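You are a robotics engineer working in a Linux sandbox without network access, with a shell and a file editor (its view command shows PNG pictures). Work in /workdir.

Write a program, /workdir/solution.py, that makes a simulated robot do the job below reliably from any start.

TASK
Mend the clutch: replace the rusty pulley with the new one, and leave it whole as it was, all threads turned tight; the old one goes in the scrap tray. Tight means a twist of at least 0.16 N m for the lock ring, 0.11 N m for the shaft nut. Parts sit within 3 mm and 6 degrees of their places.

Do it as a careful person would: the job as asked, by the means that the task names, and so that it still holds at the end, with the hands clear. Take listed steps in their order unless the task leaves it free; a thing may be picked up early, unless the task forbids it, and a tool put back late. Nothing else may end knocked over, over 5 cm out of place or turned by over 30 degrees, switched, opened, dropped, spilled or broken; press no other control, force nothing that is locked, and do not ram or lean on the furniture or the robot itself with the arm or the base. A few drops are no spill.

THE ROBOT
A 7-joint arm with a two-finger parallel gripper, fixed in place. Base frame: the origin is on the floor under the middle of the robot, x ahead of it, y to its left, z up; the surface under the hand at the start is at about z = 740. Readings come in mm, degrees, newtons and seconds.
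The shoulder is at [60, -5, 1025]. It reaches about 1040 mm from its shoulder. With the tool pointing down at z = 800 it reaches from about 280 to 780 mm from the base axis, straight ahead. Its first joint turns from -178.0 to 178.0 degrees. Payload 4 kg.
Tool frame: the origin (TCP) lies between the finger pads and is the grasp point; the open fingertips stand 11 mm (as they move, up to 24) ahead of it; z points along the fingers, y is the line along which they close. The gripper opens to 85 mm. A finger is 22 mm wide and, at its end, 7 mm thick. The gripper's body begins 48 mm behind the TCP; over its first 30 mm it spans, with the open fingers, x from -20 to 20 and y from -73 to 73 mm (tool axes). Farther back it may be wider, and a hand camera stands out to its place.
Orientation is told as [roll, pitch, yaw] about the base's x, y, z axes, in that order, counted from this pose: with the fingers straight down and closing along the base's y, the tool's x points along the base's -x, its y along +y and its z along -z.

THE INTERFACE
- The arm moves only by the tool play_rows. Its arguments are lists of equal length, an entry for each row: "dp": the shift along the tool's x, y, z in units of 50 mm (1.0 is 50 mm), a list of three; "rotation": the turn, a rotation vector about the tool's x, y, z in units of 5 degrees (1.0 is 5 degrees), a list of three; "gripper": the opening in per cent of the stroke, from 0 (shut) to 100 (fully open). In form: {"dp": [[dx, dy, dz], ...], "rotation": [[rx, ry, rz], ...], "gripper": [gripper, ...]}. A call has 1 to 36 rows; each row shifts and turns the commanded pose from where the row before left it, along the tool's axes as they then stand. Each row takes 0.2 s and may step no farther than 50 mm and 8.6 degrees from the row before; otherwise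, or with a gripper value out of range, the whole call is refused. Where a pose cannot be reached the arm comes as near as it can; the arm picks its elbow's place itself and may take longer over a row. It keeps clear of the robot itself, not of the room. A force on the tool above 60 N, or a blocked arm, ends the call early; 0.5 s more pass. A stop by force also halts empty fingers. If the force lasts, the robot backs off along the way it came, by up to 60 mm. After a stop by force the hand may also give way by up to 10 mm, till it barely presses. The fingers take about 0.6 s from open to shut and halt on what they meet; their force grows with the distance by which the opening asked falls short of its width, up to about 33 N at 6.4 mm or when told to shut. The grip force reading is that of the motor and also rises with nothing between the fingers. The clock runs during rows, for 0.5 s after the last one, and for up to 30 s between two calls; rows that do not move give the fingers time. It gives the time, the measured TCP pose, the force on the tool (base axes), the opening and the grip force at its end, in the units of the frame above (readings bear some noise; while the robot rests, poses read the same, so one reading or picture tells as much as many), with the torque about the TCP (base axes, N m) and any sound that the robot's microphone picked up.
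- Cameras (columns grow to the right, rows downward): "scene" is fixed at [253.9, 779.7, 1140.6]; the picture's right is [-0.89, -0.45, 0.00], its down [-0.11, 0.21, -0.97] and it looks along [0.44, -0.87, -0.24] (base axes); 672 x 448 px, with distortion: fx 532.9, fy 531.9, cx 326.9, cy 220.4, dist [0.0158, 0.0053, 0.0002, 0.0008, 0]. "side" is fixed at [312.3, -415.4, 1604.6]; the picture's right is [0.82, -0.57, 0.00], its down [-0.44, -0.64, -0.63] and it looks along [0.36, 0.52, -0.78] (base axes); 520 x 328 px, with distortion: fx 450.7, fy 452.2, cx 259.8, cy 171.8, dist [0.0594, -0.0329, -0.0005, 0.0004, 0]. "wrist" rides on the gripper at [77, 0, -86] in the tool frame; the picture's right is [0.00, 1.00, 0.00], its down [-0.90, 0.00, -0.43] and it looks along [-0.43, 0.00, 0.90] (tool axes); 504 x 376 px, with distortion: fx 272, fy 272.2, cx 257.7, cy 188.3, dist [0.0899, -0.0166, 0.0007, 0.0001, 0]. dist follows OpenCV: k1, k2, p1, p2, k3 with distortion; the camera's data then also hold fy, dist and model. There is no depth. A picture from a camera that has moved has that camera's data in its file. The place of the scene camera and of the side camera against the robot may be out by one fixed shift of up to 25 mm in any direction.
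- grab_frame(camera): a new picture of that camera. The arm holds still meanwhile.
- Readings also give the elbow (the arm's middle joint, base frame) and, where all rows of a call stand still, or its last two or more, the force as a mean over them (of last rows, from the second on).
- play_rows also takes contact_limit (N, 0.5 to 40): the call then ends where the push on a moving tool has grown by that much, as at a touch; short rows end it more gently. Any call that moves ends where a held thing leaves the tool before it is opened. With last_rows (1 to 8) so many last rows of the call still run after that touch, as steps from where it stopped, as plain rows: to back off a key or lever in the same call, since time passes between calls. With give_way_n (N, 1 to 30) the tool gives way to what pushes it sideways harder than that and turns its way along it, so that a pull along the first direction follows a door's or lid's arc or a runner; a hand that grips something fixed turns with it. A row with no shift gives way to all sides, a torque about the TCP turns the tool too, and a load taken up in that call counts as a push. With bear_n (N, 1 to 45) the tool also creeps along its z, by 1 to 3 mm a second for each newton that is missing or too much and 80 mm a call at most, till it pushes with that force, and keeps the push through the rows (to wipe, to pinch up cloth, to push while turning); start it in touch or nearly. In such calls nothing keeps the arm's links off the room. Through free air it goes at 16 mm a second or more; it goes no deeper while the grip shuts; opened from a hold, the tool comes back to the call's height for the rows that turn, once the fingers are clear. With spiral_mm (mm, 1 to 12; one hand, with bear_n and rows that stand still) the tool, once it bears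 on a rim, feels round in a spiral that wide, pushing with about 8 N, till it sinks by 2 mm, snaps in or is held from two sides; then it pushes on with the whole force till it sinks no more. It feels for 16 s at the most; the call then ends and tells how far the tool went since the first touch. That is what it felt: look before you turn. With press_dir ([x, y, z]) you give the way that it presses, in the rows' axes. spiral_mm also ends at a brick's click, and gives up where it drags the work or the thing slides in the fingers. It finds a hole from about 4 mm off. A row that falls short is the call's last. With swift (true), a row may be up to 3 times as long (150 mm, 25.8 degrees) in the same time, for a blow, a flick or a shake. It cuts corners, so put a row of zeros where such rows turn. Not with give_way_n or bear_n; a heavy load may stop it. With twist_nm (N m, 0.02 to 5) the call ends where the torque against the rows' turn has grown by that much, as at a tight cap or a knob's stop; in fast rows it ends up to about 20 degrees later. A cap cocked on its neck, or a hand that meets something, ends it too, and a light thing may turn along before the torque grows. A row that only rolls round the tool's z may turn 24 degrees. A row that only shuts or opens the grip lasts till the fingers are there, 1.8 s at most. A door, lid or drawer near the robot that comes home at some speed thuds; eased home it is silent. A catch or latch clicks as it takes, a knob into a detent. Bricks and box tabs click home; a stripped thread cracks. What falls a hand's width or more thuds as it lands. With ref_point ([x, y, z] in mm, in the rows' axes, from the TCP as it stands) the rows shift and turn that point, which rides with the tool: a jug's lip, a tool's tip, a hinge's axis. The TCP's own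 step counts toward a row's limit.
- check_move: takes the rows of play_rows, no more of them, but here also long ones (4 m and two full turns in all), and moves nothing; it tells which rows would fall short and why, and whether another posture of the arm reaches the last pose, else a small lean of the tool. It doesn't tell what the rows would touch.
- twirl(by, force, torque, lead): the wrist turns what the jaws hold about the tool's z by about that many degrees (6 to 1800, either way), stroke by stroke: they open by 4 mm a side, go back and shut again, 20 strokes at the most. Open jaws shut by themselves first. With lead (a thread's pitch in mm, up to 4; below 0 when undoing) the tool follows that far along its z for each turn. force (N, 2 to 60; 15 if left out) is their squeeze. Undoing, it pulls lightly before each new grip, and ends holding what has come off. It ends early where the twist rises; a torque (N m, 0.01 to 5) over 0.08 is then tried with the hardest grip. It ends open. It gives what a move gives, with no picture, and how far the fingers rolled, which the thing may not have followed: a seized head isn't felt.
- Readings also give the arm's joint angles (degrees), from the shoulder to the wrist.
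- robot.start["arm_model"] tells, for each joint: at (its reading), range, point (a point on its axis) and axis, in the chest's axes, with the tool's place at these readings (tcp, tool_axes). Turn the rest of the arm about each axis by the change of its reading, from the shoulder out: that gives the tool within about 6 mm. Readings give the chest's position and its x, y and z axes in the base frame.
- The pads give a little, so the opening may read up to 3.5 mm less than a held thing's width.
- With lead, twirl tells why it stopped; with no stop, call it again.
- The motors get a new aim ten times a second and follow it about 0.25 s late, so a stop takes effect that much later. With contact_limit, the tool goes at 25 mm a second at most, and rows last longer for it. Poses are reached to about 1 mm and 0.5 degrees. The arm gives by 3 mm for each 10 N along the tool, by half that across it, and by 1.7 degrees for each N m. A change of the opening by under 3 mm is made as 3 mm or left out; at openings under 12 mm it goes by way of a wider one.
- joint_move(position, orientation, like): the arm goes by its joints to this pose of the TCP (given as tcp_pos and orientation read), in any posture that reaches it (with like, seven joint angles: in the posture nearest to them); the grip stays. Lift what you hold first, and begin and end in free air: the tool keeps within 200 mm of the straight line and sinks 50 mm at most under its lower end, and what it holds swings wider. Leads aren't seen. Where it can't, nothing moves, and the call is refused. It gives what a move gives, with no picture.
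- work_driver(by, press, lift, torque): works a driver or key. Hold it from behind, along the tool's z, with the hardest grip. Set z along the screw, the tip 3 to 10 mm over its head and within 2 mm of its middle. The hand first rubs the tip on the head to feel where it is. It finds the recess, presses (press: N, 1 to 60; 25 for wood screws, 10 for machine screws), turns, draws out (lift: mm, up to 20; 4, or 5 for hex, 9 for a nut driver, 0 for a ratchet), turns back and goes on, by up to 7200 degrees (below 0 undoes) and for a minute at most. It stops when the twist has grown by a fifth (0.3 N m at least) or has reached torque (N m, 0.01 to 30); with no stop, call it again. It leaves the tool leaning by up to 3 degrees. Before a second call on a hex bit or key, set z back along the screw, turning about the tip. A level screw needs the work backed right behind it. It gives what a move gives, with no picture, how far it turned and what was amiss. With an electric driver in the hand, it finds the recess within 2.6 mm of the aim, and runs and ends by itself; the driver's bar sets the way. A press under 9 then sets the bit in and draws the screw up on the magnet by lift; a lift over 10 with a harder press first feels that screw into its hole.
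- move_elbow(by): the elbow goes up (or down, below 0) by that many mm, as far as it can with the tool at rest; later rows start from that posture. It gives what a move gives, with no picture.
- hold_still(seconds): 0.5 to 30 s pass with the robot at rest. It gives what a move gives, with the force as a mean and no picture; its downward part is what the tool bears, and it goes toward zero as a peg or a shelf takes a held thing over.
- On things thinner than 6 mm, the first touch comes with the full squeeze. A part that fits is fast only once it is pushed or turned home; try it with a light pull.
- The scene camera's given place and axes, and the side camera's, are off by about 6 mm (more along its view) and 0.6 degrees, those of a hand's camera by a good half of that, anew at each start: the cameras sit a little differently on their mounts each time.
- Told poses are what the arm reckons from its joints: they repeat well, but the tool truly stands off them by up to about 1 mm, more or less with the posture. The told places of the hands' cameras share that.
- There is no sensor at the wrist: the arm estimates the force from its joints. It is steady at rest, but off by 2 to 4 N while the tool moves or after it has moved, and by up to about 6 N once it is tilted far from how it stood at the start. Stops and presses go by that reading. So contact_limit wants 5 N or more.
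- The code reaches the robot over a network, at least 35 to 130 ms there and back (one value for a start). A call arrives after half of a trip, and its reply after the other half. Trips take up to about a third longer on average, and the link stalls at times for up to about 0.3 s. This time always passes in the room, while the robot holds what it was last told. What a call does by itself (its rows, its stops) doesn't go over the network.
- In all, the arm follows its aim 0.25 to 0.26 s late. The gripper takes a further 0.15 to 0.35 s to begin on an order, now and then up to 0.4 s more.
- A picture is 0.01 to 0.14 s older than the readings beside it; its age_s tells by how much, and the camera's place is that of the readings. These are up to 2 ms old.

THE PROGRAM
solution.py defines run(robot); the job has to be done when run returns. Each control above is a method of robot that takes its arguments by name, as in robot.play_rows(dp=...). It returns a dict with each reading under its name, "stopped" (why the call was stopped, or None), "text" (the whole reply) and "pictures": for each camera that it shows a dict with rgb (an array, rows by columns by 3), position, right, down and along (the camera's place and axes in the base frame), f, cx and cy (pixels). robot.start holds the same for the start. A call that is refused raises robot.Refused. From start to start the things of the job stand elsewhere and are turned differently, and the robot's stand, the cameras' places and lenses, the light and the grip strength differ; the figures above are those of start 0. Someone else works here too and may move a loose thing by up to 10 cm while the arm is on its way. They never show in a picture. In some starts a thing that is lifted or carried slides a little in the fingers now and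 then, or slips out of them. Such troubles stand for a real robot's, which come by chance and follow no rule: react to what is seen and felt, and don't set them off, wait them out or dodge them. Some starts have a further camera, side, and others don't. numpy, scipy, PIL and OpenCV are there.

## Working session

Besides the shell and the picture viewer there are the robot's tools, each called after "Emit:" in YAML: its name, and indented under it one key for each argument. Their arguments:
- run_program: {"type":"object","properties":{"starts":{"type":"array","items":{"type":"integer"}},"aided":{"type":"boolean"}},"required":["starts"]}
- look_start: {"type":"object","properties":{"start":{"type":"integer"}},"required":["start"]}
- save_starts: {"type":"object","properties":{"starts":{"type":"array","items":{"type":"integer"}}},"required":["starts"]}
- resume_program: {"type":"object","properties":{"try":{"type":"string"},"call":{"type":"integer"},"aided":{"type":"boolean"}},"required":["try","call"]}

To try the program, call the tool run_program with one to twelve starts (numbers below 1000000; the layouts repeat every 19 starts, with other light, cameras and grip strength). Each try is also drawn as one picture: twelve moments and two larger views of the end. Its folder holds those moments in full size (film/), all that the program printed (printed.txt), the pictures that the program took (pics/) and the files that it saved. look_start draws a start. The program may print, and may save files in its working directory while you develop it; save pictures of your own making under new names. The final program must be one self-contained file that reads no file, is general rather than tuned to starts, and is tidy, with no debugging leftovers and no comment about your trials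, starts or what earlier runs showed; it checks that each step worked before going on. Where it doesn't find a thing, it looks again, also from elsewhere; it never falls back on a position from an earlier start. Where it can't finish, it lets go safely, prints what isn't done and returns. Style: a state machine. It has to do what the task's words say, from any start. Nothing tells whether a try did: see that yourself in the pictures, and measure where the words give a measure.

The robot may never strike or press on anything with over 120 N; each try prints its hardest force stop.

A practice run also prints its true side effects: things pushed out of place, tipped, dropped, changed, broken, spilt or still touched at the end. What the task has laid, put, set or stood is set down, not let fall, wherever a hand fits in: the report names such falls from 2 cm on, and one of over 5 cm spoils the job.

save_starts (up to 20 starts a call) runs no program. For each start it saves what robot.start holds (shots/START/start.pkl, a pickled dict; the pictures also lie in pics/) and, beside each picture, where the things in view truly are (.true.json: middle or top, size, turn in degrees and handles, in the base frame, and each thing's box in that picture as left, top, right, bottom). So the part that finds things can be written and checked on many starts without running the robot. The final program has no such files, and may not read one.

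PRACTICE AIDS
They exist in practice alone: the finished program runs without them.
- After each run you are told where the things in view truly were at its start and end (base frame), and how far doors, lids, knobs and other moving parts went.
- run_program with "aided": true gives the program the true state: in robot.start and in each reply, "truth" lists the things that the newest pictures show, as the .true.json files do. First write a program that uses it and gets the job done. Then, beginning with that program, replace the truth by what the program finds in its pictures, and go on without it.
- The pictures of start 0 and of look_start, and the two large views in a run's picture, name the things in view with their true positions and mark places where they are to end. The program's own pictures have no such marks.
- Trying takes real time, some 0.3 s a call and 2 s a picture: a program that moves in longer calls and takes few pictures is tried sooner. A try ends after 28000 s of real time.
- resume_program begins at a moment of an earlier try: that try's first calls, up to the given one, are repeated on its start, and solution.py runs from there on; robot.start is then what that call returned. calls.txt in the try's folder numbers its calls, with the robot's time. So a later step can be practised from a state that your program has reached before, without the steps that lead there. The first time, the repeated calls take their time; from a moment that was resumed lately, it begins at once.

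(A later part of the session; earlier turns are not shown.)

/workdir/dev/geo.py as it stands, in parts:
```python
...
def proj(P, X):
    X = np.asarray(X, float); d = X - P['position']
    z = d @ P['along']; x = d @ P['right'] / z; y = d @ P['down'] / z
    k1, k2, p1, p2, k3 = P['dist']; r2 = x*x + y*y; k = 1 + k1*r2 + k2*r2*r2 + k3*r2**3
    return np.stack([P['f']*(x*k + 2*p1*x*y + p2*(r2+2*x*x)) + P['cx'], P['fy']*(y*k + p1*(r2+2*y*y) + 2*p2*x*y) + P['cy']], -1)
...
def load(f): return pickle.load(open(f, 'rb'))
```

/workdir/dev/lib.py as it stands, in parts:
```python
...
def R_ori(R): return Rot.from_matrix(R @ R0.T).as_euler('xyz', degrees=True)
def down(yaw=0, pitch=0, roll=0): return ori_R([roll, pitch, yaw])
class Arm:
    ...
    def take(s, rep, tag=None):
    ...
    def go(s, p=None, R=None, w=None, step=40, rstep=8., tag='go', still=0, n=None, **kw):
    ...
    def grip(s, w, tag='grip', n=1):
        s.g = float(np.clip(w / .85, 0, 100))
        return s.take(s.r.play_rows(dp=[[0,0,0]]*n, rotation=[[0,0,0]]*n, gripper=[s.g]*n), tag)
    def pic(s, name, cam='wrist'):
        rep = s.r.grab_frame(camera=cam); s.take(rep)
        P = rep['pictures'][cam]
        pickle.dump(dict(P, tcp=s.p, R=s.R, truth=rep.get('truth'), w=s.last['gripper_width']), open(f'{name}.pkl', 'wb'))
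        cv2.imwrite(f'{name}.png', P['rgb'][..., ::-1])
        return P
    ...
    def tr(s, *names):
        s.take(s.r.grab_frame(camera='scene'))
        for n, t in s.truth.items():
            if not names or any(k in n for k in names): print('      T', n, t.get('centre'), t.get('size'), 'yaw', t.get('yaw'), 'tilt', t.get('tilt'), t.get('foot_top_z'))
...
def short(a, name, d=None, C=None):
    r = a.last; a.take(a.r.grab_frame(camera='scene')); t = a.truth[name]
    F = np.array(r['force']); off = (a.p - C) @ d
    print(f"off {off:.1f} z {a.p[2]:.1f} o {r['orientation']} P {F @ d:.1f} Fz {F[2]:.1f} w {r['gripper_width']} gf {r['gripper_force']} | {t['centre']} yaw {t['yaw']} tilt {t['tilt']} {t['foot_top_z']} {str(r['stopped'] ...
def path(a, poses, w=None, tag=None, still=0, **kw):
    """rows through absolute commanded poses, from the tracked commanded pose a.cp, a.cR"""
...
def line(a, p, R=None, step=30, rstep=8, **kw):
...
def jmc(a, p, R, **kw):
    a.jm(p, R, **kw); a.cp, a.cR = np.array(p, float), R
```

```bash
cd /workdir; cat runs/014_start0/printed.txt | head -120; ls runs/014_start0; cat dev/geo.py dev/mont.py dev/mk.sh
```

```text
[go] t=445.0 p=[518.9, 100.7, 1020.2] o=[-0.1, 0.1, 0.2] F=[1.5, 0.2, 1.3] T=[0.13, 0.25, 0.03] w=85.1 gf=0.0 stop=None
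[jm] t=453.6 p=[560.0, 30.2, 1020.1] o=[0.0, 0.0, -179.8] F=[-1.3, 0.0, 1.9] T=[0.16, -0.13, 0.05] w=85.1 gf=0.1 stop=None
      q [0.4, 27.6, -4.7, 75.0, 2.2, 77.4, -4.9]
off 30.8 z 860.3 o [0.0, -0.1, -168.9] P 8.3 Fz 3.0 w 85.5 gf 0.4 | [661.0, 30.0, 866.0] yaw -90.0 tilt 0 [853.0, 879.0] None
off 30.6 z 860.4 o [-0.1, -0.2, -168.9] P 8.9 Fz 2.9 w 85.5 gf 31.0 | [661.0, 30.0, 866.0] yaw -90.0 tilt 0 [853.0, 879.0] None
cmd z 865 pitch 0.5 off 31.4 z 860.8 o [0.2, -0.4, 151.4] P 8.5 Fz -1.4 w 84.7 gf 28.6 | [661.0, 30.0, 866.0] yaw -130.0 tilt 0 [853.0, 879.0] None
cmd z 869 pitch 1.1 off 32.0 z 862.1 o [-0.3, -0.3, -169.1] P 8.3 Fz -6.9 w 84.4 gf 27.9 | [661.0, 30.0, 867.0] yaw -90.0 tilt 0 [854.0, 881.0] None
cmd z 873 pitch 1.7 off 32.4 z 865.9 o [0.3, 0.4, 151.4] P 9.0 Fz -5.1 w 84.0 gf 26.3 | [661.0, 30.0, 871.0] yaw -129.0 tilt 0 [858.0, 884.0] None
cmd z 877 pitch 1.8 off 32.8 z 869.3 o [-0.2, 0.3, -169.0] P 11.6 Fz -5.3 w 83.6 gf 31.9 | [662.0, 30.0, 874.0] yaw -90.0 tilt 0 [861.0, 888.0] None
cmd z 881 pitch 1.9 off 33.1 z 873.0 o [0.6, 0.5, 151.6] P 11.6 Fz -4.4 w 83.2 gf 30.2 | [662.0, 30.0, 878.0] yaw -129.0 tilt 1 [864.0, 892.0] None
cmd z 885 pitch 1.9 off 33.7 z 876.9 o [-0.3, 0.2, -168.8] P 14.2 Fz -5.4 w 82.8 gf 29.5 | [662.0, 30.0, 881.0] yaw -90.0 tilt 2 [866.0, 896.0] None
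cmd z 889 pitch 2.1 off 34.1 z 879.9 o [0.4, 0.4, 151.7] P 12.8 Fz -7.9 w 82.5 gf 28.1 | [662.0, 30.0, 884.0] yaw -129.0 tilt 3 [868.0, 899.0] None
cmd z 893 pitch 2.2 off 34.8 z 884.7 o [0.0, 0.4, -169.1] P 16.6 Fz -3.8 w 81.7 gf 32.1 | [663.0, 30.0, 888.0] yaw -91.0 tilt 4 [871.0, 904.0] None
cmd z 897 pitch 2.2 off 34.5 z 889.5 o [0.6, 0.5, 151.7] P 17.5 Fz -5.5 w 80.9 gf 29.3 | [664.0, 30.0, 891.0] yaw -129.0 tilt 6 [872.0, 910.0] None
cmd z 901 pitch 2.2 off 33.7 z 898.3 o [-0.2, 0.9, -168.5] P 19.7 Fz 3.7 w 71.8 gf 31.1 | [671.0, 31.0, 894.0] yaw -97.0 tilt 9 [871.0, 917.0] None
c00.pkl
c00.png
c01.pkl
c01.png
c02.pkl
c02.png
c03.pkl
c03.png
c04.pkl
c04.png
c05.pkl
c05.png
c06.pkl
c06.png
c07.pkl
c07.png
c08.pkl
c08.png
c09.pkl
c09.png
calls.txt
film
film.png
pics
printed.txt
s00.pkl
s00.png
s01.pkl
s01.png
s02.pkl
s02.png
s03.pkl
s03.png
s04.pkl
s04.png
s05.pkl
s05.png
s06.pkl
s06.png
s07.pkl
s07.png
s08.pkl
s08.png
s09.pkl
s09.png
solution.py
import pickle, numpy as np, cv2
def proj(P, X):
    X = np.asarray(X, float); d = X - P['position']
    z = d @ P['along']; x = d @ P['right'] / z; y = d @ P['down'] / z
    k1, k2, p1, p2, k3 = P['dist']; r2 = x*x + y*y; k = 1 + k1*r2 + k2*r2*r2 + k3*r2**3
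    return np.stack([P['f']*(x*k + 2*p1*x*y + p2*(r2+2*x*x)) + P['cx'], P['fy']*(y*k + p1*(r2+2*y*y) + 2*p2*x*y) + P['cy']], -1)
def ortho(P, o, u, v, ur, vr, s):
    U, V = np.meshgrid(np.arange(ur[0], ur[1], 1/s), np.arange(vr[0], vr[1], 1/s))
    X = np.array(o, float) + U[..., None]*np.array(u, float) + V[..., None]*np.array(v, float)
    m = proj(P, X).astype(np.float32)
    return cv2.remap(P['rgb'], m[..., 0], m[..., 1], cv2.INTER_CUBIC)
def load(f): return pickle.load(open(f, 'rb'))
import sys, cv2, numpy as np
# mont.py out cols scale files...
out, cols, sc = sys.argv[1], int(sys.argv[2]), float(sys.argv[3])
ims=[]
for f in sys.argv[4:]:
    im=cv2.imread(f); im=cv2.resize(im,None,fx=sc,fy=sc,interpolation=cv2.INTER_CUBIC if sc>1 else cv2.INTER_AREA)
    cv2.putText(im,'/'.join(f.split('/')[-2:])[-40:],(4,14),0,.45,(0,255,255),1); ims.append(im)
H=max(i.shape[0] for i in ims); W=max(i.shape[1] for i in ims)
ims=[cv2.copyMakeBorder(i,0,H-i.shape[0],0,W-i.shape[1],0) for i in ims]
while len(ims)%cols: ims.append(ims[0]*0)
cv2.imwrite(out,np.vstack([np.hstack(ims[i:i+cols]) for i in range(0,len(ims),cols)]))
#!/bin/bash
cd /workdir/dev; cat lib.py "$@" > ../solution.py
```

```bash
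cd /workdir; python3 - <<'E'
import cv2,numpy as np,sys
sys.path.insert(0,'dev'); from geo import *
ims=[]
for i in [0,4,7,8,9]:
    P=load(f'runs/014_start0/s{i:02d}.pkl'); c=proj(P,[661,30,880]).astype(int)
    im=P['rgb'][c[1]-60:c[1]+50,c[0]-55:c[0]+55,::-1]; ims.append(cv2.resize(im,None,fx=3,fy=3,interpolation=cv2.INTER_CUBIC))
a=np.hstack(ims)
ims=[cv2.resize(cv2.imread(f'runs/014_start0/c{i:02d}.png'),(330,246)) for i in [0,4,7,8,9]]
cv2.imwrite('/tmp/m.png',np.vstack([a,np.hstack(ims)]))
E
```

```text
(no output)
```

View /tmp/m.png

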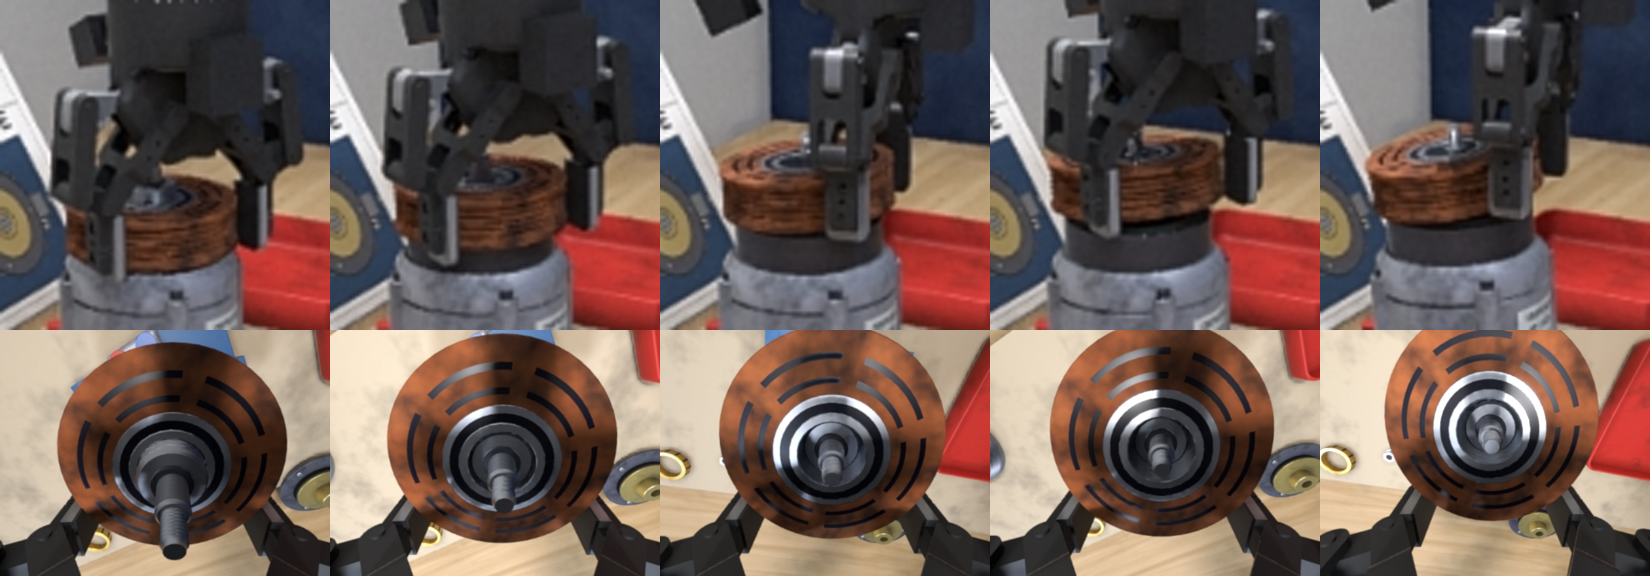

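View /workdir/start0/pics/000_scene.png

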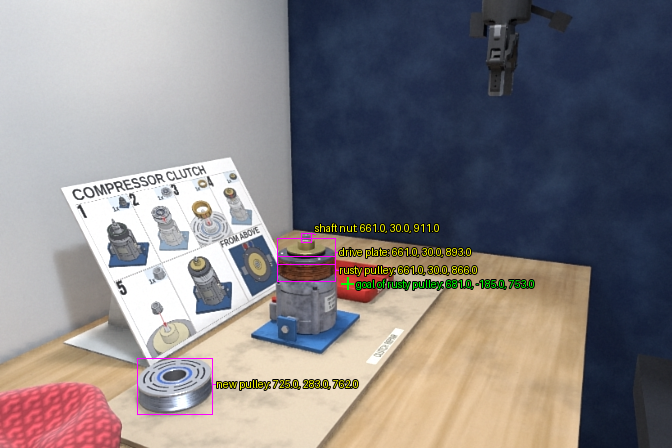

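```bash
cd /workdir; cat runs/013_start0/printed.txt | cut -c1-220 | head -60; tail -30 runs/014_start0/calls.txt | cut -c1-200; nproc; python3 -c "import mujoco" 
```

```text
[go] t=445.0 p=[518.9, 100.7, 1020.2] o=[-0.1, 0.1, 0.2] F=[1.5, 0.2, 1.3] T=[0.13, 0.25, 0.03] w=85.1 gf=0.0 stop=None
[jm] t=453.6 p=[560.0, 30.2, 1020.1] o=[0.0, 0.0, -179.8] F=[-1.3, 0.0, 1.9] T=[0.16, -0.13, 0.05] w=85.1 gf=0.1 stop=None
      q [0.4, 27.6, -4.7, 75.0, 2.2, 77.4, -4.9]
      T rusty pulley [661.0, 30.0, 866.0] [96.0, 96.0, 26.0] yaw -90.0 tilt 0 [853.0, 879.0]
=== trial 191.25 4 860
off 30.5 z 859.9 o [-0.2, -0.5, -169.0] P 7.2 Fz 5.0 w 85.5 gf 0.4 | [661.0, 30.0, 866.0] yaw -90.0 tilt 0 [853.0, 879.0] None
off 30.4 z 859.9 o [-0.2, -0.3, -168.6] P 6.6 Fz 5.6 w 85.5 gf 32.6 | [661.0, 30.0, 866.0] yaw -90.0 tilt 0 [853.0, 879.0] None
off 30.3 z 860.0 o [-0.2, -0.4, -168.7] P 4.7 Fz -0.4 w 85.5 gf 31.6 | [661.0, 30.0, 866.0] yaw -90.0 tilt 0 [853.0, 879.0] None
off 31.0 z 860.8 o [-0.3, -0.9, -168.8] P 3.4 Fz -6.0 w 85.5 gf 31.5 | [661.0, 30.0, 866.0] yaw -90.0 tilt 1 [853.0, 880.0] None
off 31.4 z 862.9 o [-0.3, -1.1, -168.9] P 5.9 Fz -10.7 w 85.1 gf 30.6 | [661.0, 30.0, 868.0] yaw -90.0 tilt 1 [855.0, 882.0] None
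off 31.9 z 865.0 o [-0.2, -1.2, -168.8] P 5.2 Fz -13.7 w 84.4 gf 28.2 | [661.0, 30.0, 870.0] yaw -90.0 tilt 1 [856.0, 884.0] None
off 32.0 z 867.6 o [-0.2, -1.4, -168.6] P 6.4 Fz -13.8 w 84.4 gf 27.8 | [661.0, 30.0, 873.0] yaw -89.0 tilt 1 [859.0, 887.0] None
off 32.2 z 869.1 o [-0.3, -1.5, -168.7] P 5.0 Fz -16.9 w 84.0 gf 27.2 | [661.0, 30.0, 874.0] yaw -89.0 tilt 1 [860.0, 888.0] None
off 32.4 z 869.8 o [-0.3, -1.8, -168.7] P 2.5 Fz -20.3 w 84.0 gf 32.1 | [661.0, 30.0, 874.0] yaw -89.0 tilt 1 [860.0, 889.0] None
off 32.7 z 870.2 o [-0.3, -2.0, -168.7] P 4.6 Fz -20.8 w 83.6 gf 30.9 | [661.0, 30.0, 875.0] yaw -89.0 tilt 1 [860.0, 889.0] None
off 32.6 z 870.3 o [-0.3, -2.2, -168.7] P 3.1 Fz -21.2 w 83.6 gf 30.9 | [661.0, 30.0, 875.0] yaw -89.0 tilt 2 [860.0, 889.0] None
off 32.8 z 870.2 o [-0.3, -2.4, -168.7] P 2.7 Fz -21.4 w 83.6 gf 31.2 | [661.0, 30.0, 875.0] yaw -89.0 tilt 2 [860.0, 889.0] None
off 32.9 z 870.3 o [-0.3, -2.7, -168.8] P 4.6 Fz -4.8 w 83.2 gf 30.4 | [661.0, 30.0, 875.0] yaw -89.0 tilt 1 [860.0, 889.0] stopped in row 6: the arm was blocked; t
      T rusty pulley [661.0, 31.0, 866.0] [96.0, 96.0, 26.0] yaw -89.0 tilt 0 [853.0, 879.0]
      T rusty pulley [661.0, 31.0, 866.0] [96.0, 96.0, 26.0] yaw -89.0 tilt 0 [853.0, 879.0]
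=== trial 191.25 2 862
off 30.7 z 861.6 o [0.0, -0.4, -167.9] P 4.2 Fz 1.4 w 85.5 gf 0.7 | [661.0, 30.0, 866.0] yaw -89.0 tilt 0 [853.0, 879.0] None
off 30.9 z 861.9 o [0.0, -0.5, -167.5] P 5.1 Fz 2.4 w 84.7 gf 30.1 | [662.0, 30.0, 866.0] yaw -89.0 tilt 0 [853.0, 879.0] None
off 30.9 z 862.0 o [-0.1, -0.7, -167.5] P 3.9 Fz -3.7 w 84.7 gf 29.8 | [662.0, 30.0, 866.0] yaw -89.0 tilt 0 [853.0, 879.0] None
off 32.9 z 863.3 o [0.0, -0.9, -167.5] P 4.4 Fz -5.5 w 83.6 gf 32.1 | [662.0, 30.0, 866.0] yaw -89.0 tilt 0 [853.0, 880.0] None
off 33.9 z 864.9 o [-0.1, -1.2, -167.5] P 5.6 Fz -9.2 w 82.8 gf 29.6 | [661.0, 30.0, 867.0] yaw -89.0 tilt 1 [853.0, 880.0] None
off 34.0 z 865.2 o [-0.2, -1.4, -167.6] P 3.7 Fz -13.4 w 82.8 gf 28.8 | [661.0, 30.0, 867.0] yaw -89.0 tilt 1 [853.0, 881.0] None
off 35.2 z 870.8 o [-0.1, -1.4, -167.7] P 8.0 Fz -11.4 w 81.7 gf 32.5 | [662.0, 30.0, 871.0] yaw -89.0 tilt 1 [857.0, 885.0] None
off 35.1 z 870.9 o [-0.2, -1.4, -167.7] P 6.6 Fz -16.1 w 81.7 gf 32.4 | [662.0, 30.0, 871.0] yaw -89.0 tilt 1 [857.0, 885.0] None
off 36.9 z 874.1 o [-0.3, -2.1, -167.7] P 9.8 Fz -15.6 w 80.2 gf 31.8 | [662.0, 31.0, 872.0] yaw -89.0 tilt 1 [858.0, 886.0] None
off 36.8 z 874.1 o [-0.3, -2.2, -167.7] P 6.6 Fz -20.9 w 80.2 gf 32.7 | [662.0, 31.0, 872.0] yaw -89.0 tilt 1 [858.0, 886.0] None
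off 36.9 z 874.2 o [-0.3, -2.4, -167.8] P 4.5 Fz -22.0 w 79.4 gf 32.2 | [662.0, 31.0, 872.0] yaw -89.0 tilt 1 [858.0, 886.0] None
off 40.5 z 899.1 o [0.0, -1.7, -167.9] P 24.1 Fz 8.1 w 54.3 gf 25.7 | [671.0, 31.0, 875.0] yaw -89.0 tilt 4 [859.0, 892.0] None
      T rusty pulley [662.0, 31.0, 866.0] [96.0, 96.0, 26.0] yaw -97.0 tilt 0 [853.0, 879.0]
[go] t=525.1 p=[695.7, 272.0, 829.6] o=[0.1, 0.0, 111.7] F=[1.1, -0.1, 1.6] T=[-0.29, 0.36, 0.05] w=50.5 gf=0.1 stop=None
      > stops so far: 1
[go] t=527.1 p=[696.8, 272.1, 794.7] o=[0.0, 0.0, 111.2] F=[-0.9, -1.9, 6.9] T=[-0.12, 0.31, 0.09] w=50.9 gf=1.3 stop=None
      > stops so far: 1
[grip] t=528.8 p=[695.5, 271.6, 797.7] o=[0.0, 0.1, 111.2] F=[-5.3, -3.3, 11.3] T=[0.11, 0.25, 0.06] w=0.0 gf=23.0 stop=None
      > stops so far: 1
off 31.3 z 797.7 o [0.1, 0.1, 111.2] P 8.8 Fz 14.8 w 0.0 gf 22.9 | [659.0, 276.0, 762.0] yaw 30.0 tilt 0 [749.0, 775.0] None
off 31.3 z 797.7 o [-0.1, 0.0, 111.2] P 9.6 Fz 18.5 w 0.0 gf 23.3 | [659.0, 276.0, 762.0] yaw 30.0 tilt 0 [749.0, 775.0] None
off 31.3 z 797.7 o [-0.1, 0.0, 111.2] P 11.6 Fz 22.3 w 0.0 gf 23.3 | [659.0, 276.0, 762.0] yaw 30.0 tilt 0 [749.0, 775.0] None
off 31.2 z 797.7 o [-0.2, 0.0, 111.2] P 13.2 Fz 26.1 w 0.0 gf 22.6 | [659.0, 276.0, 762.0] yaw 30.0 tilt 0 [749.0, 775.0] None
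off 31.2 z 797.7 o [-0.2, 0.0, 111.2] P 15.1 Fz 30.0 w 0.0 gf 22.5 | [659.0, 276.0, 762.0] yaw 30.0 tilt 0 [749.0, 775.0] None
off 31.1 z 797.7 o [-0.3, 0.0, 111.2] P 17.0 Fz 33.9 w 0.0 gf 23.0 | [659.0, 276.0, 762.0] yaw 30.0 tilt 0 [749.0, 775.0] None
off 31.1 z 797.7 o [-0.3, 0.0, 111.2] P 18.8 Fz 37.6 w 0.0 gf 23.6 | [659.0, 276.0, 762.0] yaw 30.0 tilt 0 [749.0, 775.0] None
off 31.1 z 797.6 o [-0.3, 0.0, 111.2] P 20.7 Fz 41.6 w 0.0 gf 22.7 | [659.0, 276.0, 762.0] yaw 30.0 tilt 0 [749.0, 775.0] None
off 31.1 z 797.6 o [-0.4, 0.0, 111.2] P 22.7 Fz 45.4 w 0.0 gf 23.2 | [659.0, 276.0, 762.0] yaw 30.0 tilt 0 [749.0, 775.0] None
off 31.0 z 797.6 o [-0.4, 0.0, 111.1] P 24.6 Fz 49.3 w 0.0 gf 22.4 | [659.0, 276.0, 762.0] yaw 30.0 tilt 0 [749.0, 775.0] None
off 30.9 z 797.6 o [-0.4, 0.0, 111.1] P 26.5 Fz 53.1 w 0.0 gf 22.7 | [659.0, 276.0, 762.0] yaw 30.0 tilt 0 [749.0, 775.0] None
off 30.2 z 797.8 o [-0.2, 0.0, 111.1] P 2.4 Fz 5.0 w 0.0 gf 25.5 | [659.0, 276.0, 762.0] yaw 30.0 tilt 0 [749.0, 775.0] stopped in row 3: the force on the tool 
off 29.0 z 797.6 o [-0.5, 0.0, 111.1] P 3.7 Fz 8.5 w 0.0 gf 25.4 | [659.0, 276.0, 762.0] yaw 30.0 tilt 0 [749.0, 775.0] None
off 29.0 z 797.5 o [-0.5, 0.0, 111.1] P 5.3 Fz 12.4 w 0.0 gf 25.5 | [659.0, 276.0, 762.0] yaw 30.0 tilt 0 [749.0, 775.0] None
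116 471.4 s grab_frame
117 471.5 s grab_frame
118 474.2 s play_rows
119 474.3 s grab_frame
120 474.4 s grab_frame
121 474.4 s grab_frame
122 477.2 s play_rows
123 477.2 s grab_frame
124 477.3 s grab_frame
125 477.4 s grab_frame
126 480.1 s play_rows
127 480.2 s grab_frame
128 480.2 s grab_frame
129 480.3 s grab_frame
130 483.1 s play_rows
131 483.1 s grab_frame
132 483.2 s grab_frame
133 483.2 s grab_frame
134 486.0 s play_rows
135 486.1 s grab_frame
136 486.1 s grab_frame
137 486.2 s grab_frame
138 488.9 s play_rows
139 489.0 s grab_frame
140 489.1 s grab_frame
141 489.1 s grab_frame
142 491.9 s play_rows
143 491.9 s grab_frame
144 492.0 s grab_frame
145 492.1 s grab_frame
2
```

```bash
cd /workdir/dev; cat > e12.py <<'E'
def run(robot):
    a = Arm(robot)
    C = np.array([661, 30, 0.])
    a.go([520, 100, 1020]); jmc(a, [560, 30, 1020], down(180))
    def pose(yaw, off, z, pitch=0):
        Y = down(yaw); return C - off * Y[:, 0] + [0, 0, z], down(yaw, pitch)
    def d(): return -down(R_ori(a.R)[2])[:, 0]
    def rep(): short(a, 'rusty pulley', d(), C)
    yaw = 33.75; z = 866; off = 26.5; pitch = 0.7
    line(a, *pose(110, 38, 980), w=85)
    line(a, *pose(yaw, 38, 940), w=85, still=2)
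    line(a, *pose(yaw, 38, z), step=15, still=2)
    line(a, *pose(yaw, off, z, pitch), step=1, still=3); rep()
    a.grip(0, n=3, tag=None); rep()
    for i in range(8):
        dz = 2 if i == 0 else 1
        P = [pose(yaw + 6 * j, off, z + dz * j, pitch) for j in range(1, 6)]
        yaw += 30; z += 5 * dz
        r = path(a, P, still=0); print(f'cmd off {off:.1f} z {z} pitch {pitch:.1f}', end=' '); rep(); a.pic(f's{i:02d}', 'scene')
        pitch += .7 * (0.7 - R_ori(a.R)[1])
        off += .6 * ((a.p - C) @ d() - 4 - off)
        if r['stopped'] or r['gripper_width'] < 72: break
    a.pic('w0')
    for i in range(5):
        off -= 2.5
        r = line(a, *pose(yaw, off, z, pitch), step=1); print(f'cmd off {off:.1f} z {z} pitch {pitch:.1f}', end=' '); rep(); a.pic(f't{i:02d}', 'scene')
        if r['force'] @ d() > 12: break
    a.pic('w1')
    a.grip(85, n=2, tag=None); rep(); a.pic('u0', 'scene')
    line(a, *pose(yaw, 42, z), step=2); rep(); a.pic('u1', 'scene'); a.pic('w2')
    a.take(robot.hold_still(seconds=5)); rep()
    a.tr('compressor')
E
./mk.sh e12.py
```

```text
(no output)
```

Emit:
resume_program:
  try: "006_start0"
  call: 97
  aided: true

```text
start 0: the program ran to its end; ended at 485 s after 33 calls; force stops 0; side effects: none; picture: runs/015_start0/film.png
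truly, at the start (base frame, mm): new pulley middle [725.0, 283.0, 762.0], turned 34.0 degrees; drive plate middle [661.0, 30.0, 893.0], turned -90.0 degrees; shaft nut middle [661.0, 30.0, 911.0], turned -90.0 degrees; rusty pulley middle [661.0, 30.0, 866.0], turned -90.0 degrees; scrap tray top [681.0, -185.0, 753.0], turned -90.0 degrees
truly, at the end (base frame, mm): new pulley middle [725.0, 283.0, 762.0], turned 34.0 degrees; drive plate middle [480.0, -91.0, 760.0], turned -90.0 degrees; lock ring middle [540.0, 220.0, 753.0], turned 90.0 degrees; shaft nut middle [561.0, 151.0, 753.0], turned 30.0 degrees; rusty pulley middle [663.0, 30.0, 866.0], turned -14.0 degrees; scrap tray top [681.0, -185.0, 753.0], turned -90.0 degrees; small compressor middle [663.0, 30.0, 833.0], turned -91.0 degrees; clutch repair board middle [646.0, 30.0, 744.0], turned -90.0 degrees; clutch leaflet middle [911.0, 30.0, 873.0], turned -90.0 degrees; scrap tray middle [681.0, -185.0, 763.0], turned -90.0 degrees
[go] t=445.0 p=[518.9, 100.7, 1020.2] o=[-0.1, 0.1, 0.2] F=[1.5, 0.2, 1.3] T=[0.13, 0.25, 0.03] w=85.1 gf=0.0 stop=None
[jm] t=453.6 p=[560.0, 30.2, 1020.1] o=[0.0, 0.0, -179.8] F=[-1.3, 0.0, 1.9] T=[0.16, -0.13, 0.05] w=85.1 gf=0.1 stop=None
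      q [0.4, 27.6, -4.7, 75.0, 2.2, 77.4, -4.9]
off 30.3 z 866.7 o [0.1, 0.2, 34.0] P 7.9 Fz 0.6 w 85.5 gf 0.3 | [661.0, 30.0, 866.0] yaw -90.0 tilt 0 [853.0, 879.0] None
off 30.2 z 866.9 o [0.1, 0.3, 34.2] P 7.8 Fz 3.4 w 85.5 gf 31.9 | [661.0, 30.0, 866.0] yaw -90.0 tilt 0 [853.0, 879.0] None
cmd off 26.5 z 876 pitch 0.7 off 32.3 z 872.0 o [0.1, 0.5, 64.3] P 8.2 Fz -7.8 w 84.0 gf 26.2 | [661.0, 30.0, 870.0] yaw -59.0 tilt 0 [857.0, 883.0] None
cmd off 27.6 z 881 pitch 0.8 off 36.2 z 876.3 o [0.3, 0.2, 94.3] P 9.1 Fz -5.6 w 80.9 gf 29.0 | [661.0, 30.0, 871.0] yaw -29.0 tilt 1 [857.0, 885.0] None
cmd off 30.4 z 886 pitch 1.2 off 56.5 z 885.4 o [0.2, -0.7, 124.7] P 32.0 Fz 4.0 w 7.2 gf 8.8 | [663.0, 30.0, 866.0] yaw -19.0 tilt 0 [853.0, 879.0] None
cmd off 41.1 z 886 pitch 2.2 off 56.8 z 885.0 o [-0.2, 0.5, 124.8] P 18.6 Fz 1.9 w 6.5 gf 7.2 | [663.0, 30.0, 866.0] yaw -19.0 tilt 0 [853.0, 879.0] None
off 56.8 z 884.8 o [-0.3, 0.6, 125.0] P 0.5 Fz 1.7 w 85.1 gf 0.2 | [663.0, 30.0, 866.0] yaw -14.0 tilt 0 [853.0, 879.0] None
off 42.7 z 886.0 o [0.2, 0.0, 124.0] P -0.3 Fz 0.9 w 85.1 gf 0.1 | [663.0, 30.0, 866.0] yaw -14.0 tilt 0 [853.0, 879.0] None
off 42.3 z 886.5 o [0.1, 0.1, 124.0] P -0.1 Fz 1.0 w 85.1 gf 0.0 | [663.0, 30.0, 866.0] yaw -14.0 tilt 0 [853.0, 879.0] None
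      T small compressor [663.0, 30.0, 833.0] [150.0, 130.0, 168.0] yaw -91.0 tilt 0 [749.0, 916.0]
```

```bash
cd /workdir; for r in 009_start0 010_start0 011_start0 012_start6; do echo "== $r"; sed -n '/^def run/,$p' runs/$r/solution.py; cut -c1-170 runs/$r/printed.txt | grep -v "^      >" | head -50; done | head -230
```

```text
== 009_start0
def run(robot):
    a = Arm(robot)
    C = np.array([661, 30, 0.]); Y = down(180); d = np.array([-1., 0, 0])
    a.go([520, 100, 1020]); a.jm([560, 30, 1020], Y)
    for k, (push, z) in enumerate([(5, 860), (9, 860)]):
        print('=== trial', push, z)
        a.go(C + 38 * d + [0, 0, 940], Y, w=85, still=2, tag=None)
        a.go(C + 38 * d + [0, 0, z], Y, still=3, step=15)
        a.go(C + 26 * d + [0, 0, z], Y, step=.6, contact_limit=push); a.tr('rusty'); a.pic(f'a{k}')
        a.grip(0, n=3); a.tr('rusty'); a.pic(f'b{k}')
        for i in range(9):
            r = a.go(a.p + [0, 0, 5], step=1, still=2); a.tr('rusty'); a.pic(f'c{k}{i}')
            if r['stopped'] or r['gripper_width'] < 75: break
        a.grip(85, tag=None)
        a.go(a.p + 8 * d, tag=None); a.go(a.p + [0, 0, 60], tag=None); a.tr('rusty')
[go] t=445.0 p=[518.9, 100.7, 1020.2] o=[-0.1, 0.1, 0.2] F=[1.5, 0.2, 1.3] T=[0.13, 0.25, 0.03] w=85.1 gf=0.0 stop=None
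[jm] t=453.6 p=[560.0, 30.2, 1020.1] o=[0.0, 0.0, -179.8] F=[-1.3, 0.0, 1.9] T=[0.16, -0.13, 0.05] w=85.1 gf=0.1 stop=None
      q [0.4, 27.6, -4.7, 75.0, 2.2, 77.4, -4.9]
=== trial 5 860
[go] t=457.5 p=[622.7, 29.7, 860.6] o=[-0.1, -0.1, -179.8] F=[-0.4, -1.0, 2.1] T=[-0.03, 0.12, 0.07] w=85.1 gf=0.1 stop=None
[go] t=461.4 p=[629.2, 30.1, 860.2] o=[0.0, -0.4, -180.0] F=[-0.3, -0.2, 2.3] T=[-0.08, 0.24, 0.02] w=85.1 gf=0.2 stop=stopped in row 17: the force on the tool changed by
      T rusty pulley [661.0, 30.0, 866.0] [96.0, 96.0, 26.0] yaw -90.0 tilt 0 [853.0, 879.0]
[grip] t=463.5 p=[621.6, 30.2, 861.3] o=[0.2, -0.7, 179.9] F=[-15.2, -1.0, 8.3] T=[-0.14, 0.22, 0.07] w=75.2 gf=32.3 stop=None
      T rusty pulley [661.0, 30.0, 866.0] [96.0, 96.0, 26.0] yaw -91.0 tilt 0 [853.0, 879.0]
[go] t=465.6 p=[621.7, 30.1, 861.5] o=[0.1, -0.8, 179.9] F=[-12.6, -1.1, 1.9] T=[-0.05, 0.26, 0.08] w=75.2 gf=31.9 stop=None
      T rusty pulley [661.0, 30.0, 866.0] [96.0, 96.0, 26.0] yaw -91.0 tilt 0 [853.0, 879.0]
[go] t=467.7 p=[621.2, 30.0, 862.5] o=[0.0, -1.2, 179.8] F=[-11.8, -0.1, -4.8] T=[-0.11, 0.11, -0.03] w=74.1 gf=27.9 stop=None
      T rusty pulley [661.0, 30.0, 866.0] [96.0, 96.0, 26.0] yaw -91.0 tilt 0 [853.0, 879.0]
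      T rusty pulley [661.0, 30.0, 866.0] [96.0, 96.0, 26.0] yaw -90.0 tilt 0 [853.0, 879.0]
=== trial 9 860
[go] t=475.3 p=[623.4, 30.2, 860.1] o=[0.0, 0.0, -179.8] F=[0.8, -1.8, 2.2] T=[0.25, 0.19, 0.13] w=84.7 gf=0.0 stop=None
[go] t=479.6 p=[629.2, 29.9, 860.0] o=[0.1, -0.4, -179.8] F=[-0.3, -0.6, 3.0] T=[-0.07, 0.19, 0.09] w=85.1 gf=1.1 stop=stopped in row 18: the force on the tool changed by
      T rusty pulley [661.0, 30.0, 866.0] [96.0, 96.0, 26.0] yaw -90.0 tilt 0 [853.0, 879.0]
[grip] t=481.8 p=[623.5, 30.2, 861.0] o=[0.0, -0.8, 179.8] F=[-12.4, -2.3, 6.0] T=[0.29, 0.33, 0.17] w=77.1 gf=30.5 stop=None
      T rusty pulley [662.0, 30.0, 866.0] [96.0, 96.0, 26.0] yaw -90.0 tilt 0 [853.0, 879.0]
[go] t=483.8 p=[623.5, 30.2, 861.2] o=[-0.1, -0.9, 179.8] F=[-9.8, -1.9, -0.9] T=[0.18, 0.34, 0.02] w=77.1 gf=30.7 stop=None
      T rusty pulley [662.0, 30.0, 866.0] [96.0, 96.0, 26.0] yaw -90.0 tilt 0 [853.0, 879.0]
[go] t=486.4 p=[621.2, 30.2, 862.7] o=[0.0, -1.3, 179.8] F=[-13.5, -1.4, -5.1] T=[0.2, 0.25, 0.01] w=73.7 gf=32.2 stop=None
      T rusty pulley [662.0, 30.0, 866.0] [96.0, 96.0, 26.0] yaw -90.0 tilt 0 [853.0, 879.0]
      T rusty pulley [662.0, 30.0, 866.0] [96.0, 96.0, 26.0] yaw -89.0 tilt 0 [853.0, 879.0]
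== 010_start0
def run(robot):
    a = Arm(robot)
    C = np.array([661, 30, 0.]); H = level(0); d = np.array([-1., 0, 0])
    a.go([520, 100, 1020]); a.jm([540, 30, 1000], H, like=[0, 30, 0, 120, 0, -60, 90])
    w = 45; t = tip(w)
    a.go(C + (60 + t) * d + [0, 0, 880], H, w=w, still=2); print(a.last['joint angles'])
    for zp in (858, 853, 852, 851, 849, 846, 840):
        print('=== pad z', zp)
        a.go(C + (54 + t) * d + [0, 0, zp + w / 2], H, still=3, tag=None)
        a.go(C + (54 + t) * d + [0, 0, zp + w / 2], H, still=3)
        a.go(C + (36 + t) * d + [0, 0, zp + w / 2], H, step=.6, contact_limit=5); a.pic(f'a{zp}')
        print('   tip r', C[0] - a.p[0] - t, 'pad z', a.p[2] - w / 2); a.tr('rusty')
        a.go(a.p + 10 * d, tag=None)
[go] t=445.0 p=[518.9, 100.7, 1020.2] o=[-0.1, 0.1, 0.2] F=[1.5, 0.2, 1.3] T=[0.13, 0.25, 0.03] w=85.1 gf=0.0 stop=None
Traceback (most recent call last):
  File "solution.py", line 78, in run
    a.go([520, 100, 1020]); a.jm([540, 30, 1000], H, like=[0, 30, 0, 120, 0, -60, 90])
                            ~~~~^^^^^^^^^^^^^^^^^^^^^^^^^^^^^^^^^^^^^^^^^^^^^^^^^^^^^^
  File "solution.py", line 66, in jm
    rep = s.take(s.r.joint_move(position=[float(x) for x in p], orientation=[float(x) for x in R_ori(R)], like=[float(x) for x in like]), tag)
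                 ~~~~~~~~~~~~~~^^^^^^^^^^^^^^^^^^^^^^^^^^^^^^^^^^^^^^^^^^^^^^^^^^^^^^^^^^^^^^^^^^^^^^^^^^^^^^^^^^^^^^^^^^^^^^^^^^^^^^^^^
Refused: it found no way there; nothing moved
== 011_start0
def run(robot):
    a = Arm(robot)
    C = np.array([661, 30, 0.]); H = level(68, side=-1); d = -H[:, 2]
    a.go([520, 100, 1020]); a.jm([600, -80, 1000], down(158))
    w = 45; t = tip(w)
    a.go(C + (80 + t) * d + [0, 0, 940], H, w=w, still=2); print(a.last['joint angles'])
    a.go(C + (60 + t) * d + [0, 0, 880], H, w=w, still=2); print(a.last['joint angles'])
    for zp in (858, 853, 852, 851, 849, 846):
        print('=== pad z', zp)
        a.go(C + (54 + t) * d + [0, 0, zp + w / 2], H, still=3, tag=None)
        a.go(C + (54 + t) * d + [0, 0, zp + w / 2], H, still=3)
        a.go(C + (36 + t) * d + [0, 0, zp + w / 2], H, step=.6, contact_limit=5); a.pic(f'a{zp}')
        print('   tip r', (a.p - C) @ d - t, 'pad z', a.p[2] - w / 2); a.tr('rusty')
        a.go(a.p + 10 * d, tag=None)
[go] t=445.0 p=[518.9, 100.7, 1020.2] o=[-0.1, 0.1, 0.2] F=[1.5, 0.2, 1.3] T=[0.13, 0.25, 0.03] w=85.1 gf=0.0 stop=None
[jm] t=454.1 p=[600.2, -80.2, 999.9] o=[0.0, 0.0, 158.2] F=[0.5, 0.4, 3.4] T=[-0.08, 0.14, 0.07] w=85.1 gf=0.1 stop=None
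      q [-10.3, 34.6, -3.2, 66.9, 1.8, 78.6, -14.5]
[go] t=457.4 p=[623.8, -64.0, 940.3] o=[-90.0, -0.1, 157.9] F=[-1.2, 1.7, 1.4] T=[-0.47, 0.18, -0.17] w=45.2 gf=0.0 stop=None
[-57.0, 73.2, -37.2, 77.2, -50.8, 76.4, 44.2]
[go] t=458.8 p=[630.2, -46.2, 879.8] o=[-89.9, -0.1, 157.9] F=[0.0, 1.9, 1.8] T=[-0.29, 0.22, -0.02] w=45.2 gf=0.0 stop=None
[-54.7, 79.6, -36.1, 75.6, -50.0, 74.1, 48.8]
=== pad z 858
[go] t=461.4 p=[632.7, -39.7, 880.5] o=[-89.9, -0.1, 158.3] F=[-0.4, 2.8, 1.7] T=[-0.37, 0.21, -0.13] w=45.2 gf=0.0 stop=None
[go] t=465.0 p=[635.5, -34.0, 880.4] o=[-89.8, -0.1, 158.3] F=[-1.4, 0.8, 1.2] T=[-0.24, 0.08, -0.06] w=45.2 gf=0.1 stop=stopped in row 15: the force on the tool changed 
   tip r 47.41967606382438 pad z 857.9
      T rusty pulley [661.0, 30.0, 866.0] [96.0, 96.0, 26.0] yaw -90.0 tilt 0 [853.0, 879.0]
=== pad z 853
[go] t=468.7 p=[632.3, -40.0, 876.0] o=[-90.2, 0.2, 157.8] F=[-0.9, 3.1, 1.5] T=[-0.26, 0.13, -0.09] w=45.2 gf=0.0 stop=None
[go] t=472.3 p=[634.9, -34.2, 875.7] o=[-90.2, 0.2, 157.9] F=[-2.1, -0.5, 0.9] T=[-0.26, 0.08, -0.12] w=45.2 gf=0.1 stop=stopped in row 14: the force on the tool changed 
   tip r 47.829876790787296 pad z 853.2
      T rusty pulley [661.0, 30.0, 866.0] [96.0, 96.0, 26.0] yaw -90.0 tilt 0 [853.0, 879.0]
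=== pad z 852
[go] t=475.8 p=[632.7, -39.7, 873.9] o=[-90.0, 0.1, 157.9] F=[-0.7, 3.4, 1.6] T=[-0.54, 0.31, -0.01] w=45.2 gf=0.0 stop=None
[go] t=479.4 p=[634.9, -34.1, 874.3] o=[-90.0, 0.1, 157.9] F=[-1.9, 2.4, 1.4] T=[-0.59, 0.21, -0.13] w=45.2 gf=0.3 stop=stopped in row 15: the force on the tool changed b
   tip r 47.737158405330604 pad z 851.8
      T rusty pulley [661.0, 30.0, 866.0] [96.0, 96.0, 26.0] yaw -90.0 tilt 0 [853.0, 879.0]
=== pad z 851
[go] t=482.9 p=[632.8, -40.4, 873.2] o=[-90.0, 0.1, 157.9] F=[-0.2, 0.3, 2.3] T=[-0.63, 0.23, 0.22] w=45.2 gf=0.0 stop=None
[go] t=487.1 p=[635.6, -34.2, 873.4] o=[-89.7, 0.1, 157.8] F=[-0.4, 1.9, 1.3] T=[-0.45, 0.28, -0.07] w=45.2 gf=0.1 stop=stopped in row 18: the force on the tool changed b
   tip r 47.567652175396134 pad z 850.9
      T rusty pulley [661.0, 30.0, 866.0] [96.0, 96.0, 26.0] yaw -90.0 tilt 0 [853.0, 879.0]
=== pad z 849
[go] t=490.8 p=[633.0, -40.1, 872.1] o=[-90.3, 0.2, 158.0] F=[-0.3, 3.1, 2.2] T=[-0.42, 0.34, -0.22] w=45.2 gf=0.1 stop=None
[go] t=494.4 p=[635.0, -34.4, 872.6] o=[-89.9, -0.1, 158.1] F=[-2.6, 2.1, 1.3] T=[-0.4, 0.34, -0.54] w=45.2 gf=0.0 stop=stopped in row 15: the force on the tool changed b
   tip r 47.97785290235906 pad z 850.1
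      T rusty pulley [661.0, 31.0, 866.0] [96.0, 96.0, 26.0] yaw -90.0 tilt 0 [853.0, 879.0]
=== pad z 846
[go] t=498.2 p=[633.1, -39.8, 868.3] o=[-90.3, 0.2, 158.0] F=[-1.1, 1.3, 1.4] T=[-0.27, 0.35, -0.34] w=45.2 gf=0.0 stop=None
[go] t=502.3 p=[634.9, -34.2, 868.0] o=[-90.1, 0.2, 158.0] F=[-0.7, 0.8, 1.7] T=[-0.43, 0.34, -0.1] w=45.2 gf=0.3 stop=stopped in row 18: the force on the tool changed by
   tip r 47.829876790787296 pad z 845.5
      T rusty pulley [661.0, 31.0, 866.0] [96.0, 96.0, 26.0] yaw -90.0 tilt 0 [853.0, 879.0]
== 012_start6
def run(robot):
    a = Arm(robot)
    def N():
        a.take(robot.grab_frame(camera='scene')); t = a.truth['new pulley']; a.t = t
        return np.array(t['centre'], float) * [1, 1, 0]
    n = N()
    a.jm([500, 200, 1000], down(180))
    # wall grip
    Y = down(180); c = n + [0, 31, 0]
    a.go(c + [0, 0, 830], Y, w=50, still=2); a.go(c + [0, 0, 776], Y, still=3, step=10); a.pic('w0')
    a.grip(0, n=3); a.pic('w1')
    a.go(a.p + [0, 0, 20], step=2, still=4); a.tr('new'); a.take(robot.hold_still(seconds=2), 'hold'); a.pic('w2')
    a.go(a.p + [0, 0, -10], step=2, still=4); a.take(robot.hold_still(seconds=2), 'hold')
    a.go(a.p + [0, 0, 60], step=8, still=4); a.go(None, down(180, 0, 50), still=3); a.pic('w3', 'scene'); a.tr('new')
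    a.go(None, down(180, 0, -60), still=3); a.pic('w4', 'scene'); a.tr('new')
    a.go(c + [-20, 40, 800], Y); a.go(c + [-20, 40, 770], Y, step=2, contact_limit=6); a.grip(50)
    a.go(a.p + [0, 0, 10], step=2, still=4); a.take(robot.hold_still(seconds=2), 'hold')
    a.go(a.p + [0, 0, 60]); n = N()
    for k in range(16):
        rel = 3 * k
        yaw = a.t['yaw'] + rel
        want = 90 if k % 2 else 270
        yaw += 90 * round((want - yaw) / 90)
        Y = down(yaw); d = -Y[:, 0]
        a.go(None, down(180), tag=None)
        a.go(n + 40 * d + [0, 0, 830], Y, w=85, still=2, tag=None)
        a.go(n + 40 * d + [0, 0, 763], Y, still=2, tag=None)
        r0 = a.go(n + 26 * d + [0, 0, 763], Y, step=1, still=3, tag=None); n = N(); off = (a.p - n) @ d; y0 = a.t['yaw']
        r1 = a.grip(79, n=3, tag=None); n = N(); off1 = (a.p - n) @ d
        r2 = a.go(a.p + [0, 0, 12], step=1, still=3, tag=None); n = N()
        print(f"rel {(yaw - y0) % 90:.0f} off {off:.1f} push {np.array(r0['force']) @ d:.1f} | off {off1:.1f} w {r1['gripper_width']} gf {r1['gripper_force']} | w {r2['gripper_width']} gf {r2['gripper_force']} Fz {r2['force'][2]} z {a.t['foot_top_z']} tilt {a.t['tilt']}")
        if r2['gripper_force'] > 5: a.go(a.p - [0, 0, 11], step=2, still=1, tag=None)
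        a.grip(85, tag=None); a.go(a.p + 8 * d, tag=None); a.go(a.p + [0, 0, 60], tag=None); n = N()
[jm] t=10.1 p=[499.7, 199.9, 1000.0] o=[0.3, 0.0, -179.9] F=[-1.9, 0.7, -0.5] T=[-0.29, -0.17, 0.06] w=85.1 gf=0.0 stop=None
      q [15.9, 26.7, -13.4, 81.1, 6.5, 73.1, -29.8]
[go] t=12.1 p=[591.3, 218.4, 829.8] o=[-0.2, -0.1, -180.0] F=[-2.0, -0.4, -0.5] T=[0.06, -0.54, -0.07] w=50.4 gf=0.1 stop=None
[go] t=14.4 p=[591.4, 218.1, 775.9] o=[-0.2, -0.1, -180.0] F=[-1.1, 2.7, 1.2] T=[-0.47, -0.37, 0.06] w=50.4 gf=0.1 stop=None
[grip] t=16.5 p=[591.2, 216.9, 776.1] o=[0.1, -0.1, 179.8] F=[-1.8, -1.0, 3.5] T=[-0.25, 0.01, -0.02] w=36.7 gf=38.2 stop=None
[go] t=19.9 p=[591.8, 218.7, 795.8] o=[-0.2, 0.1, 179.9] F=[-1.7, -0.5, -7.0] T=[0.44, -0.11, -0.23] w=36.7 gf=38.8 stop=None
      T new pulley [592.0, 189.0, 781.0] [96.0, 96.0, 26.0] yaw 126.0 tilt 0 [768.0, 795.0]
[hold] t=22.6 p=[591.9, 218.7, 795.8] o=[-0.2, 0.1, 179.9] F=[-2.0, -0.4, -7.3] T=[0.43, -0.16, -0.24] w=36.7 gf=38.7 stop=None
[go] t=25.0 p=[591.7, 218.0, 785.8] o=[-0.2, 0.1, 179.9] F=[-0.5, 0.4, -3.6] T=[0.17, 0.14, 0.01] w=36.7 gf=38.8 stop=None
[hold] t=27.6 p=[591.7, 218.0, 785.7] o=[-0.2, 0.1, 179.9] F=[-0.4, 0.7, -3.9] T=[0.14, 0.15, 0.01] w=36.7 gf=39.0 stop=None
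[go] t=30.6 p=[591.6, 218.6, 845.8] o=[-0.2, 0.1, 179.9] F=[-1.6, 0.9, -5.4] T=[0.12, -0.2, -0.31] w=36.7 gf=39.2 stop=None
[go] t=33.1 p=[591.5, 218.4, 845.7] o=[50.2, 0.0, -179.8] F=[0.2, -0.4, -6.5] T=[-0.14, -0.22, 0.24] w=36.7 gf=39.3 stop=None
      T new pulley [592.0, 189.0, 859.0] [96.0, 96.0, 26.0] yaw 139.0 tilt 50 [799.0, 919.0]
[go] t=37.3 p=[591.4, 219.5, 848.5] o=[-58.6, 0.7, 179.9] F=[-0.9, 4.7, -1.4] T=[-1.14, -0.36, -0.16] w=36.7 gf=38.6 stop=None
      T new pulley [592.0, 216.0, 816.0] [96.0, 96.0, 26.0] yaw 145.0 tilt 59 [752.0, 880.0]
[go] t=40.0 p=[570.3, 258.5, 798.8] o=[-1.5, -0.7, 179.9] F=[-1.2, 0.6, -7.0] T=[0.09, 0.0, -0.06] w=36.7 gf=39.1 stop=None
[go] t=43.4 p=[571.5, 257.6, 776.6] o=[-0.2, -0.1, 179.9] F=[-1.9, 1.5, -3.9] T=[-0.01, -0.19, 0.04] w=36.7 gf=38.8 stop=stopped in row 14: the force on the tool changed 
[grip] t=44.4 p=[571.7, 257.6, 777.0] o=[-0.2, 0.0, 179.8] F=[-2.3, 0.7, 0.8] T=[-0.06, -0.14, -0.09] w=50.4 gf=0.1 stop=None
[go] t=46.8 p=[571.3, 257.4, 786.1] o=[-0.2, -0.1, 179.8] F=[-0.6, 1.1, -2.1] T=[-0.1, 0.0, -0.14] w=50.4 gf=0.1 stop=None
[hold] t=49.3 p=[571.3, 257.4, 786.1] o=[-0.2, -0.1, 179.8] F=[-0.7, 0.9, -1.8] T=[-0.06, 0.0, -0.13] w=50.4 gf=0.1 stop=None
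[go] t=50.3 p=[571.2, 257.1, 846.4] o=[-0.2, 0.0, 179.8] F=[-0.7, 1.7, 0.2] T=[-0.24, -0.28, -0.13] w=50.4 gf=0.1 stop=None
rel 0 off 31.0 push 4.6 | off 37.8 w 77.6 gf 0.1 | w 79.9 gf 0.1 Fz -0.6 z [749.0, 775.0] tilt 0
rel 3 off 32.0 push 6.5 | off 35.6 w 79.9 gf 1.7 | w 79.9 gf 0.2 Fz -1.6 z [749.0, 775.0] tilt 0
rel 6 off 30.8 push 1.4 | off 36.0 w 80.8 gf 20.5 | w 75.2 gf 0.3 Fz -2.3 z [749.0, 775.0] tilt 0
rel 10 off 31.5 push 5.1 | off 36.9 w 80.8 gf 17.1 | w 75.6 gf 0.7 Fz 0.1 z [749.0, 775.0] tilt 0
rel 12 off 30.3 push 3.6 | off 33.4 w 82.4 gf 18.6 | w 79.2 gf 0.1 Fz 0.7 z [749.0, 775.0] tilt 0
rel 15 off 30.5 push 3.8 | off 36.3 w 80.8 gf 18.1 | w 69.7 gf 0.4 Fz 0.2 z [749.0, 775.0] tilt 0
rel 19 off 31.8 push 5.8 | off 36.1 w 79.6 gf 1.0 | w 79.6 gf 0.0 Fz -2.2 z [749.0, 775.0] tilt 0
rel 21 off 31.1 push 5.2 | off 37.5 w 77.6 gf 9.3 | w 80.5 gf 0.1 Fz -1.9 z [749.0, 775.0] tilt 0
rel 24 off 31.5 push 4.8 | off 36.2 w 79.6 gf 0.4 | w 79.6 gf 0.0 Fz 0.4 z [749.0, 775.0] tilt 0
rel 27 off 31.5 push 3.6 | off 37.7 w 78.5 gf 1.9 | w 77.9 gf 0.0 Fz -0.4 z [749.0, 775.0] tilt 0
rel 30 off 30.7 push 5.3 | off 36.3 w 80.8 gf 17.7 | w 79.2 gf 0.1 Fz -2.1 z [749.0, 775.0] tilt 0
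rel 32 off 31.8 push 3.4 | off 35.9 w 81.2 gf 17.6 | w 70.0 gf 0.6 Fz -1.3 z [749.0, 775.0] tilt 0
rel 36 off 30.9 push 3.6 | off 36.0 w 80.8 gf 17.9 | w 75.2 gf 0.0 Fz -2.3 z [749.0, 775.0] tilt 0
rel 38 off 31.1 push 4.8 | off 36.7 w 81.2 gf 21.3 | w 79.2 gf 0.1 Fz -1.2 z [749.0, 775.0] tilt 0
rel 43 off 32.0 push 3.6 | off 35.9 w 79.9 gf 0.5 | w 79.6 gf 0.0 Fz -0.7 z [749.0, 775.0] tilt 0
rel 45 off 32.1 push 6.4 | off 35.3 w 80.5 gf 2.0 | w 77.6 gf 0.0 Fz -1.0 z [749.0, 775.0] tilt 0
```

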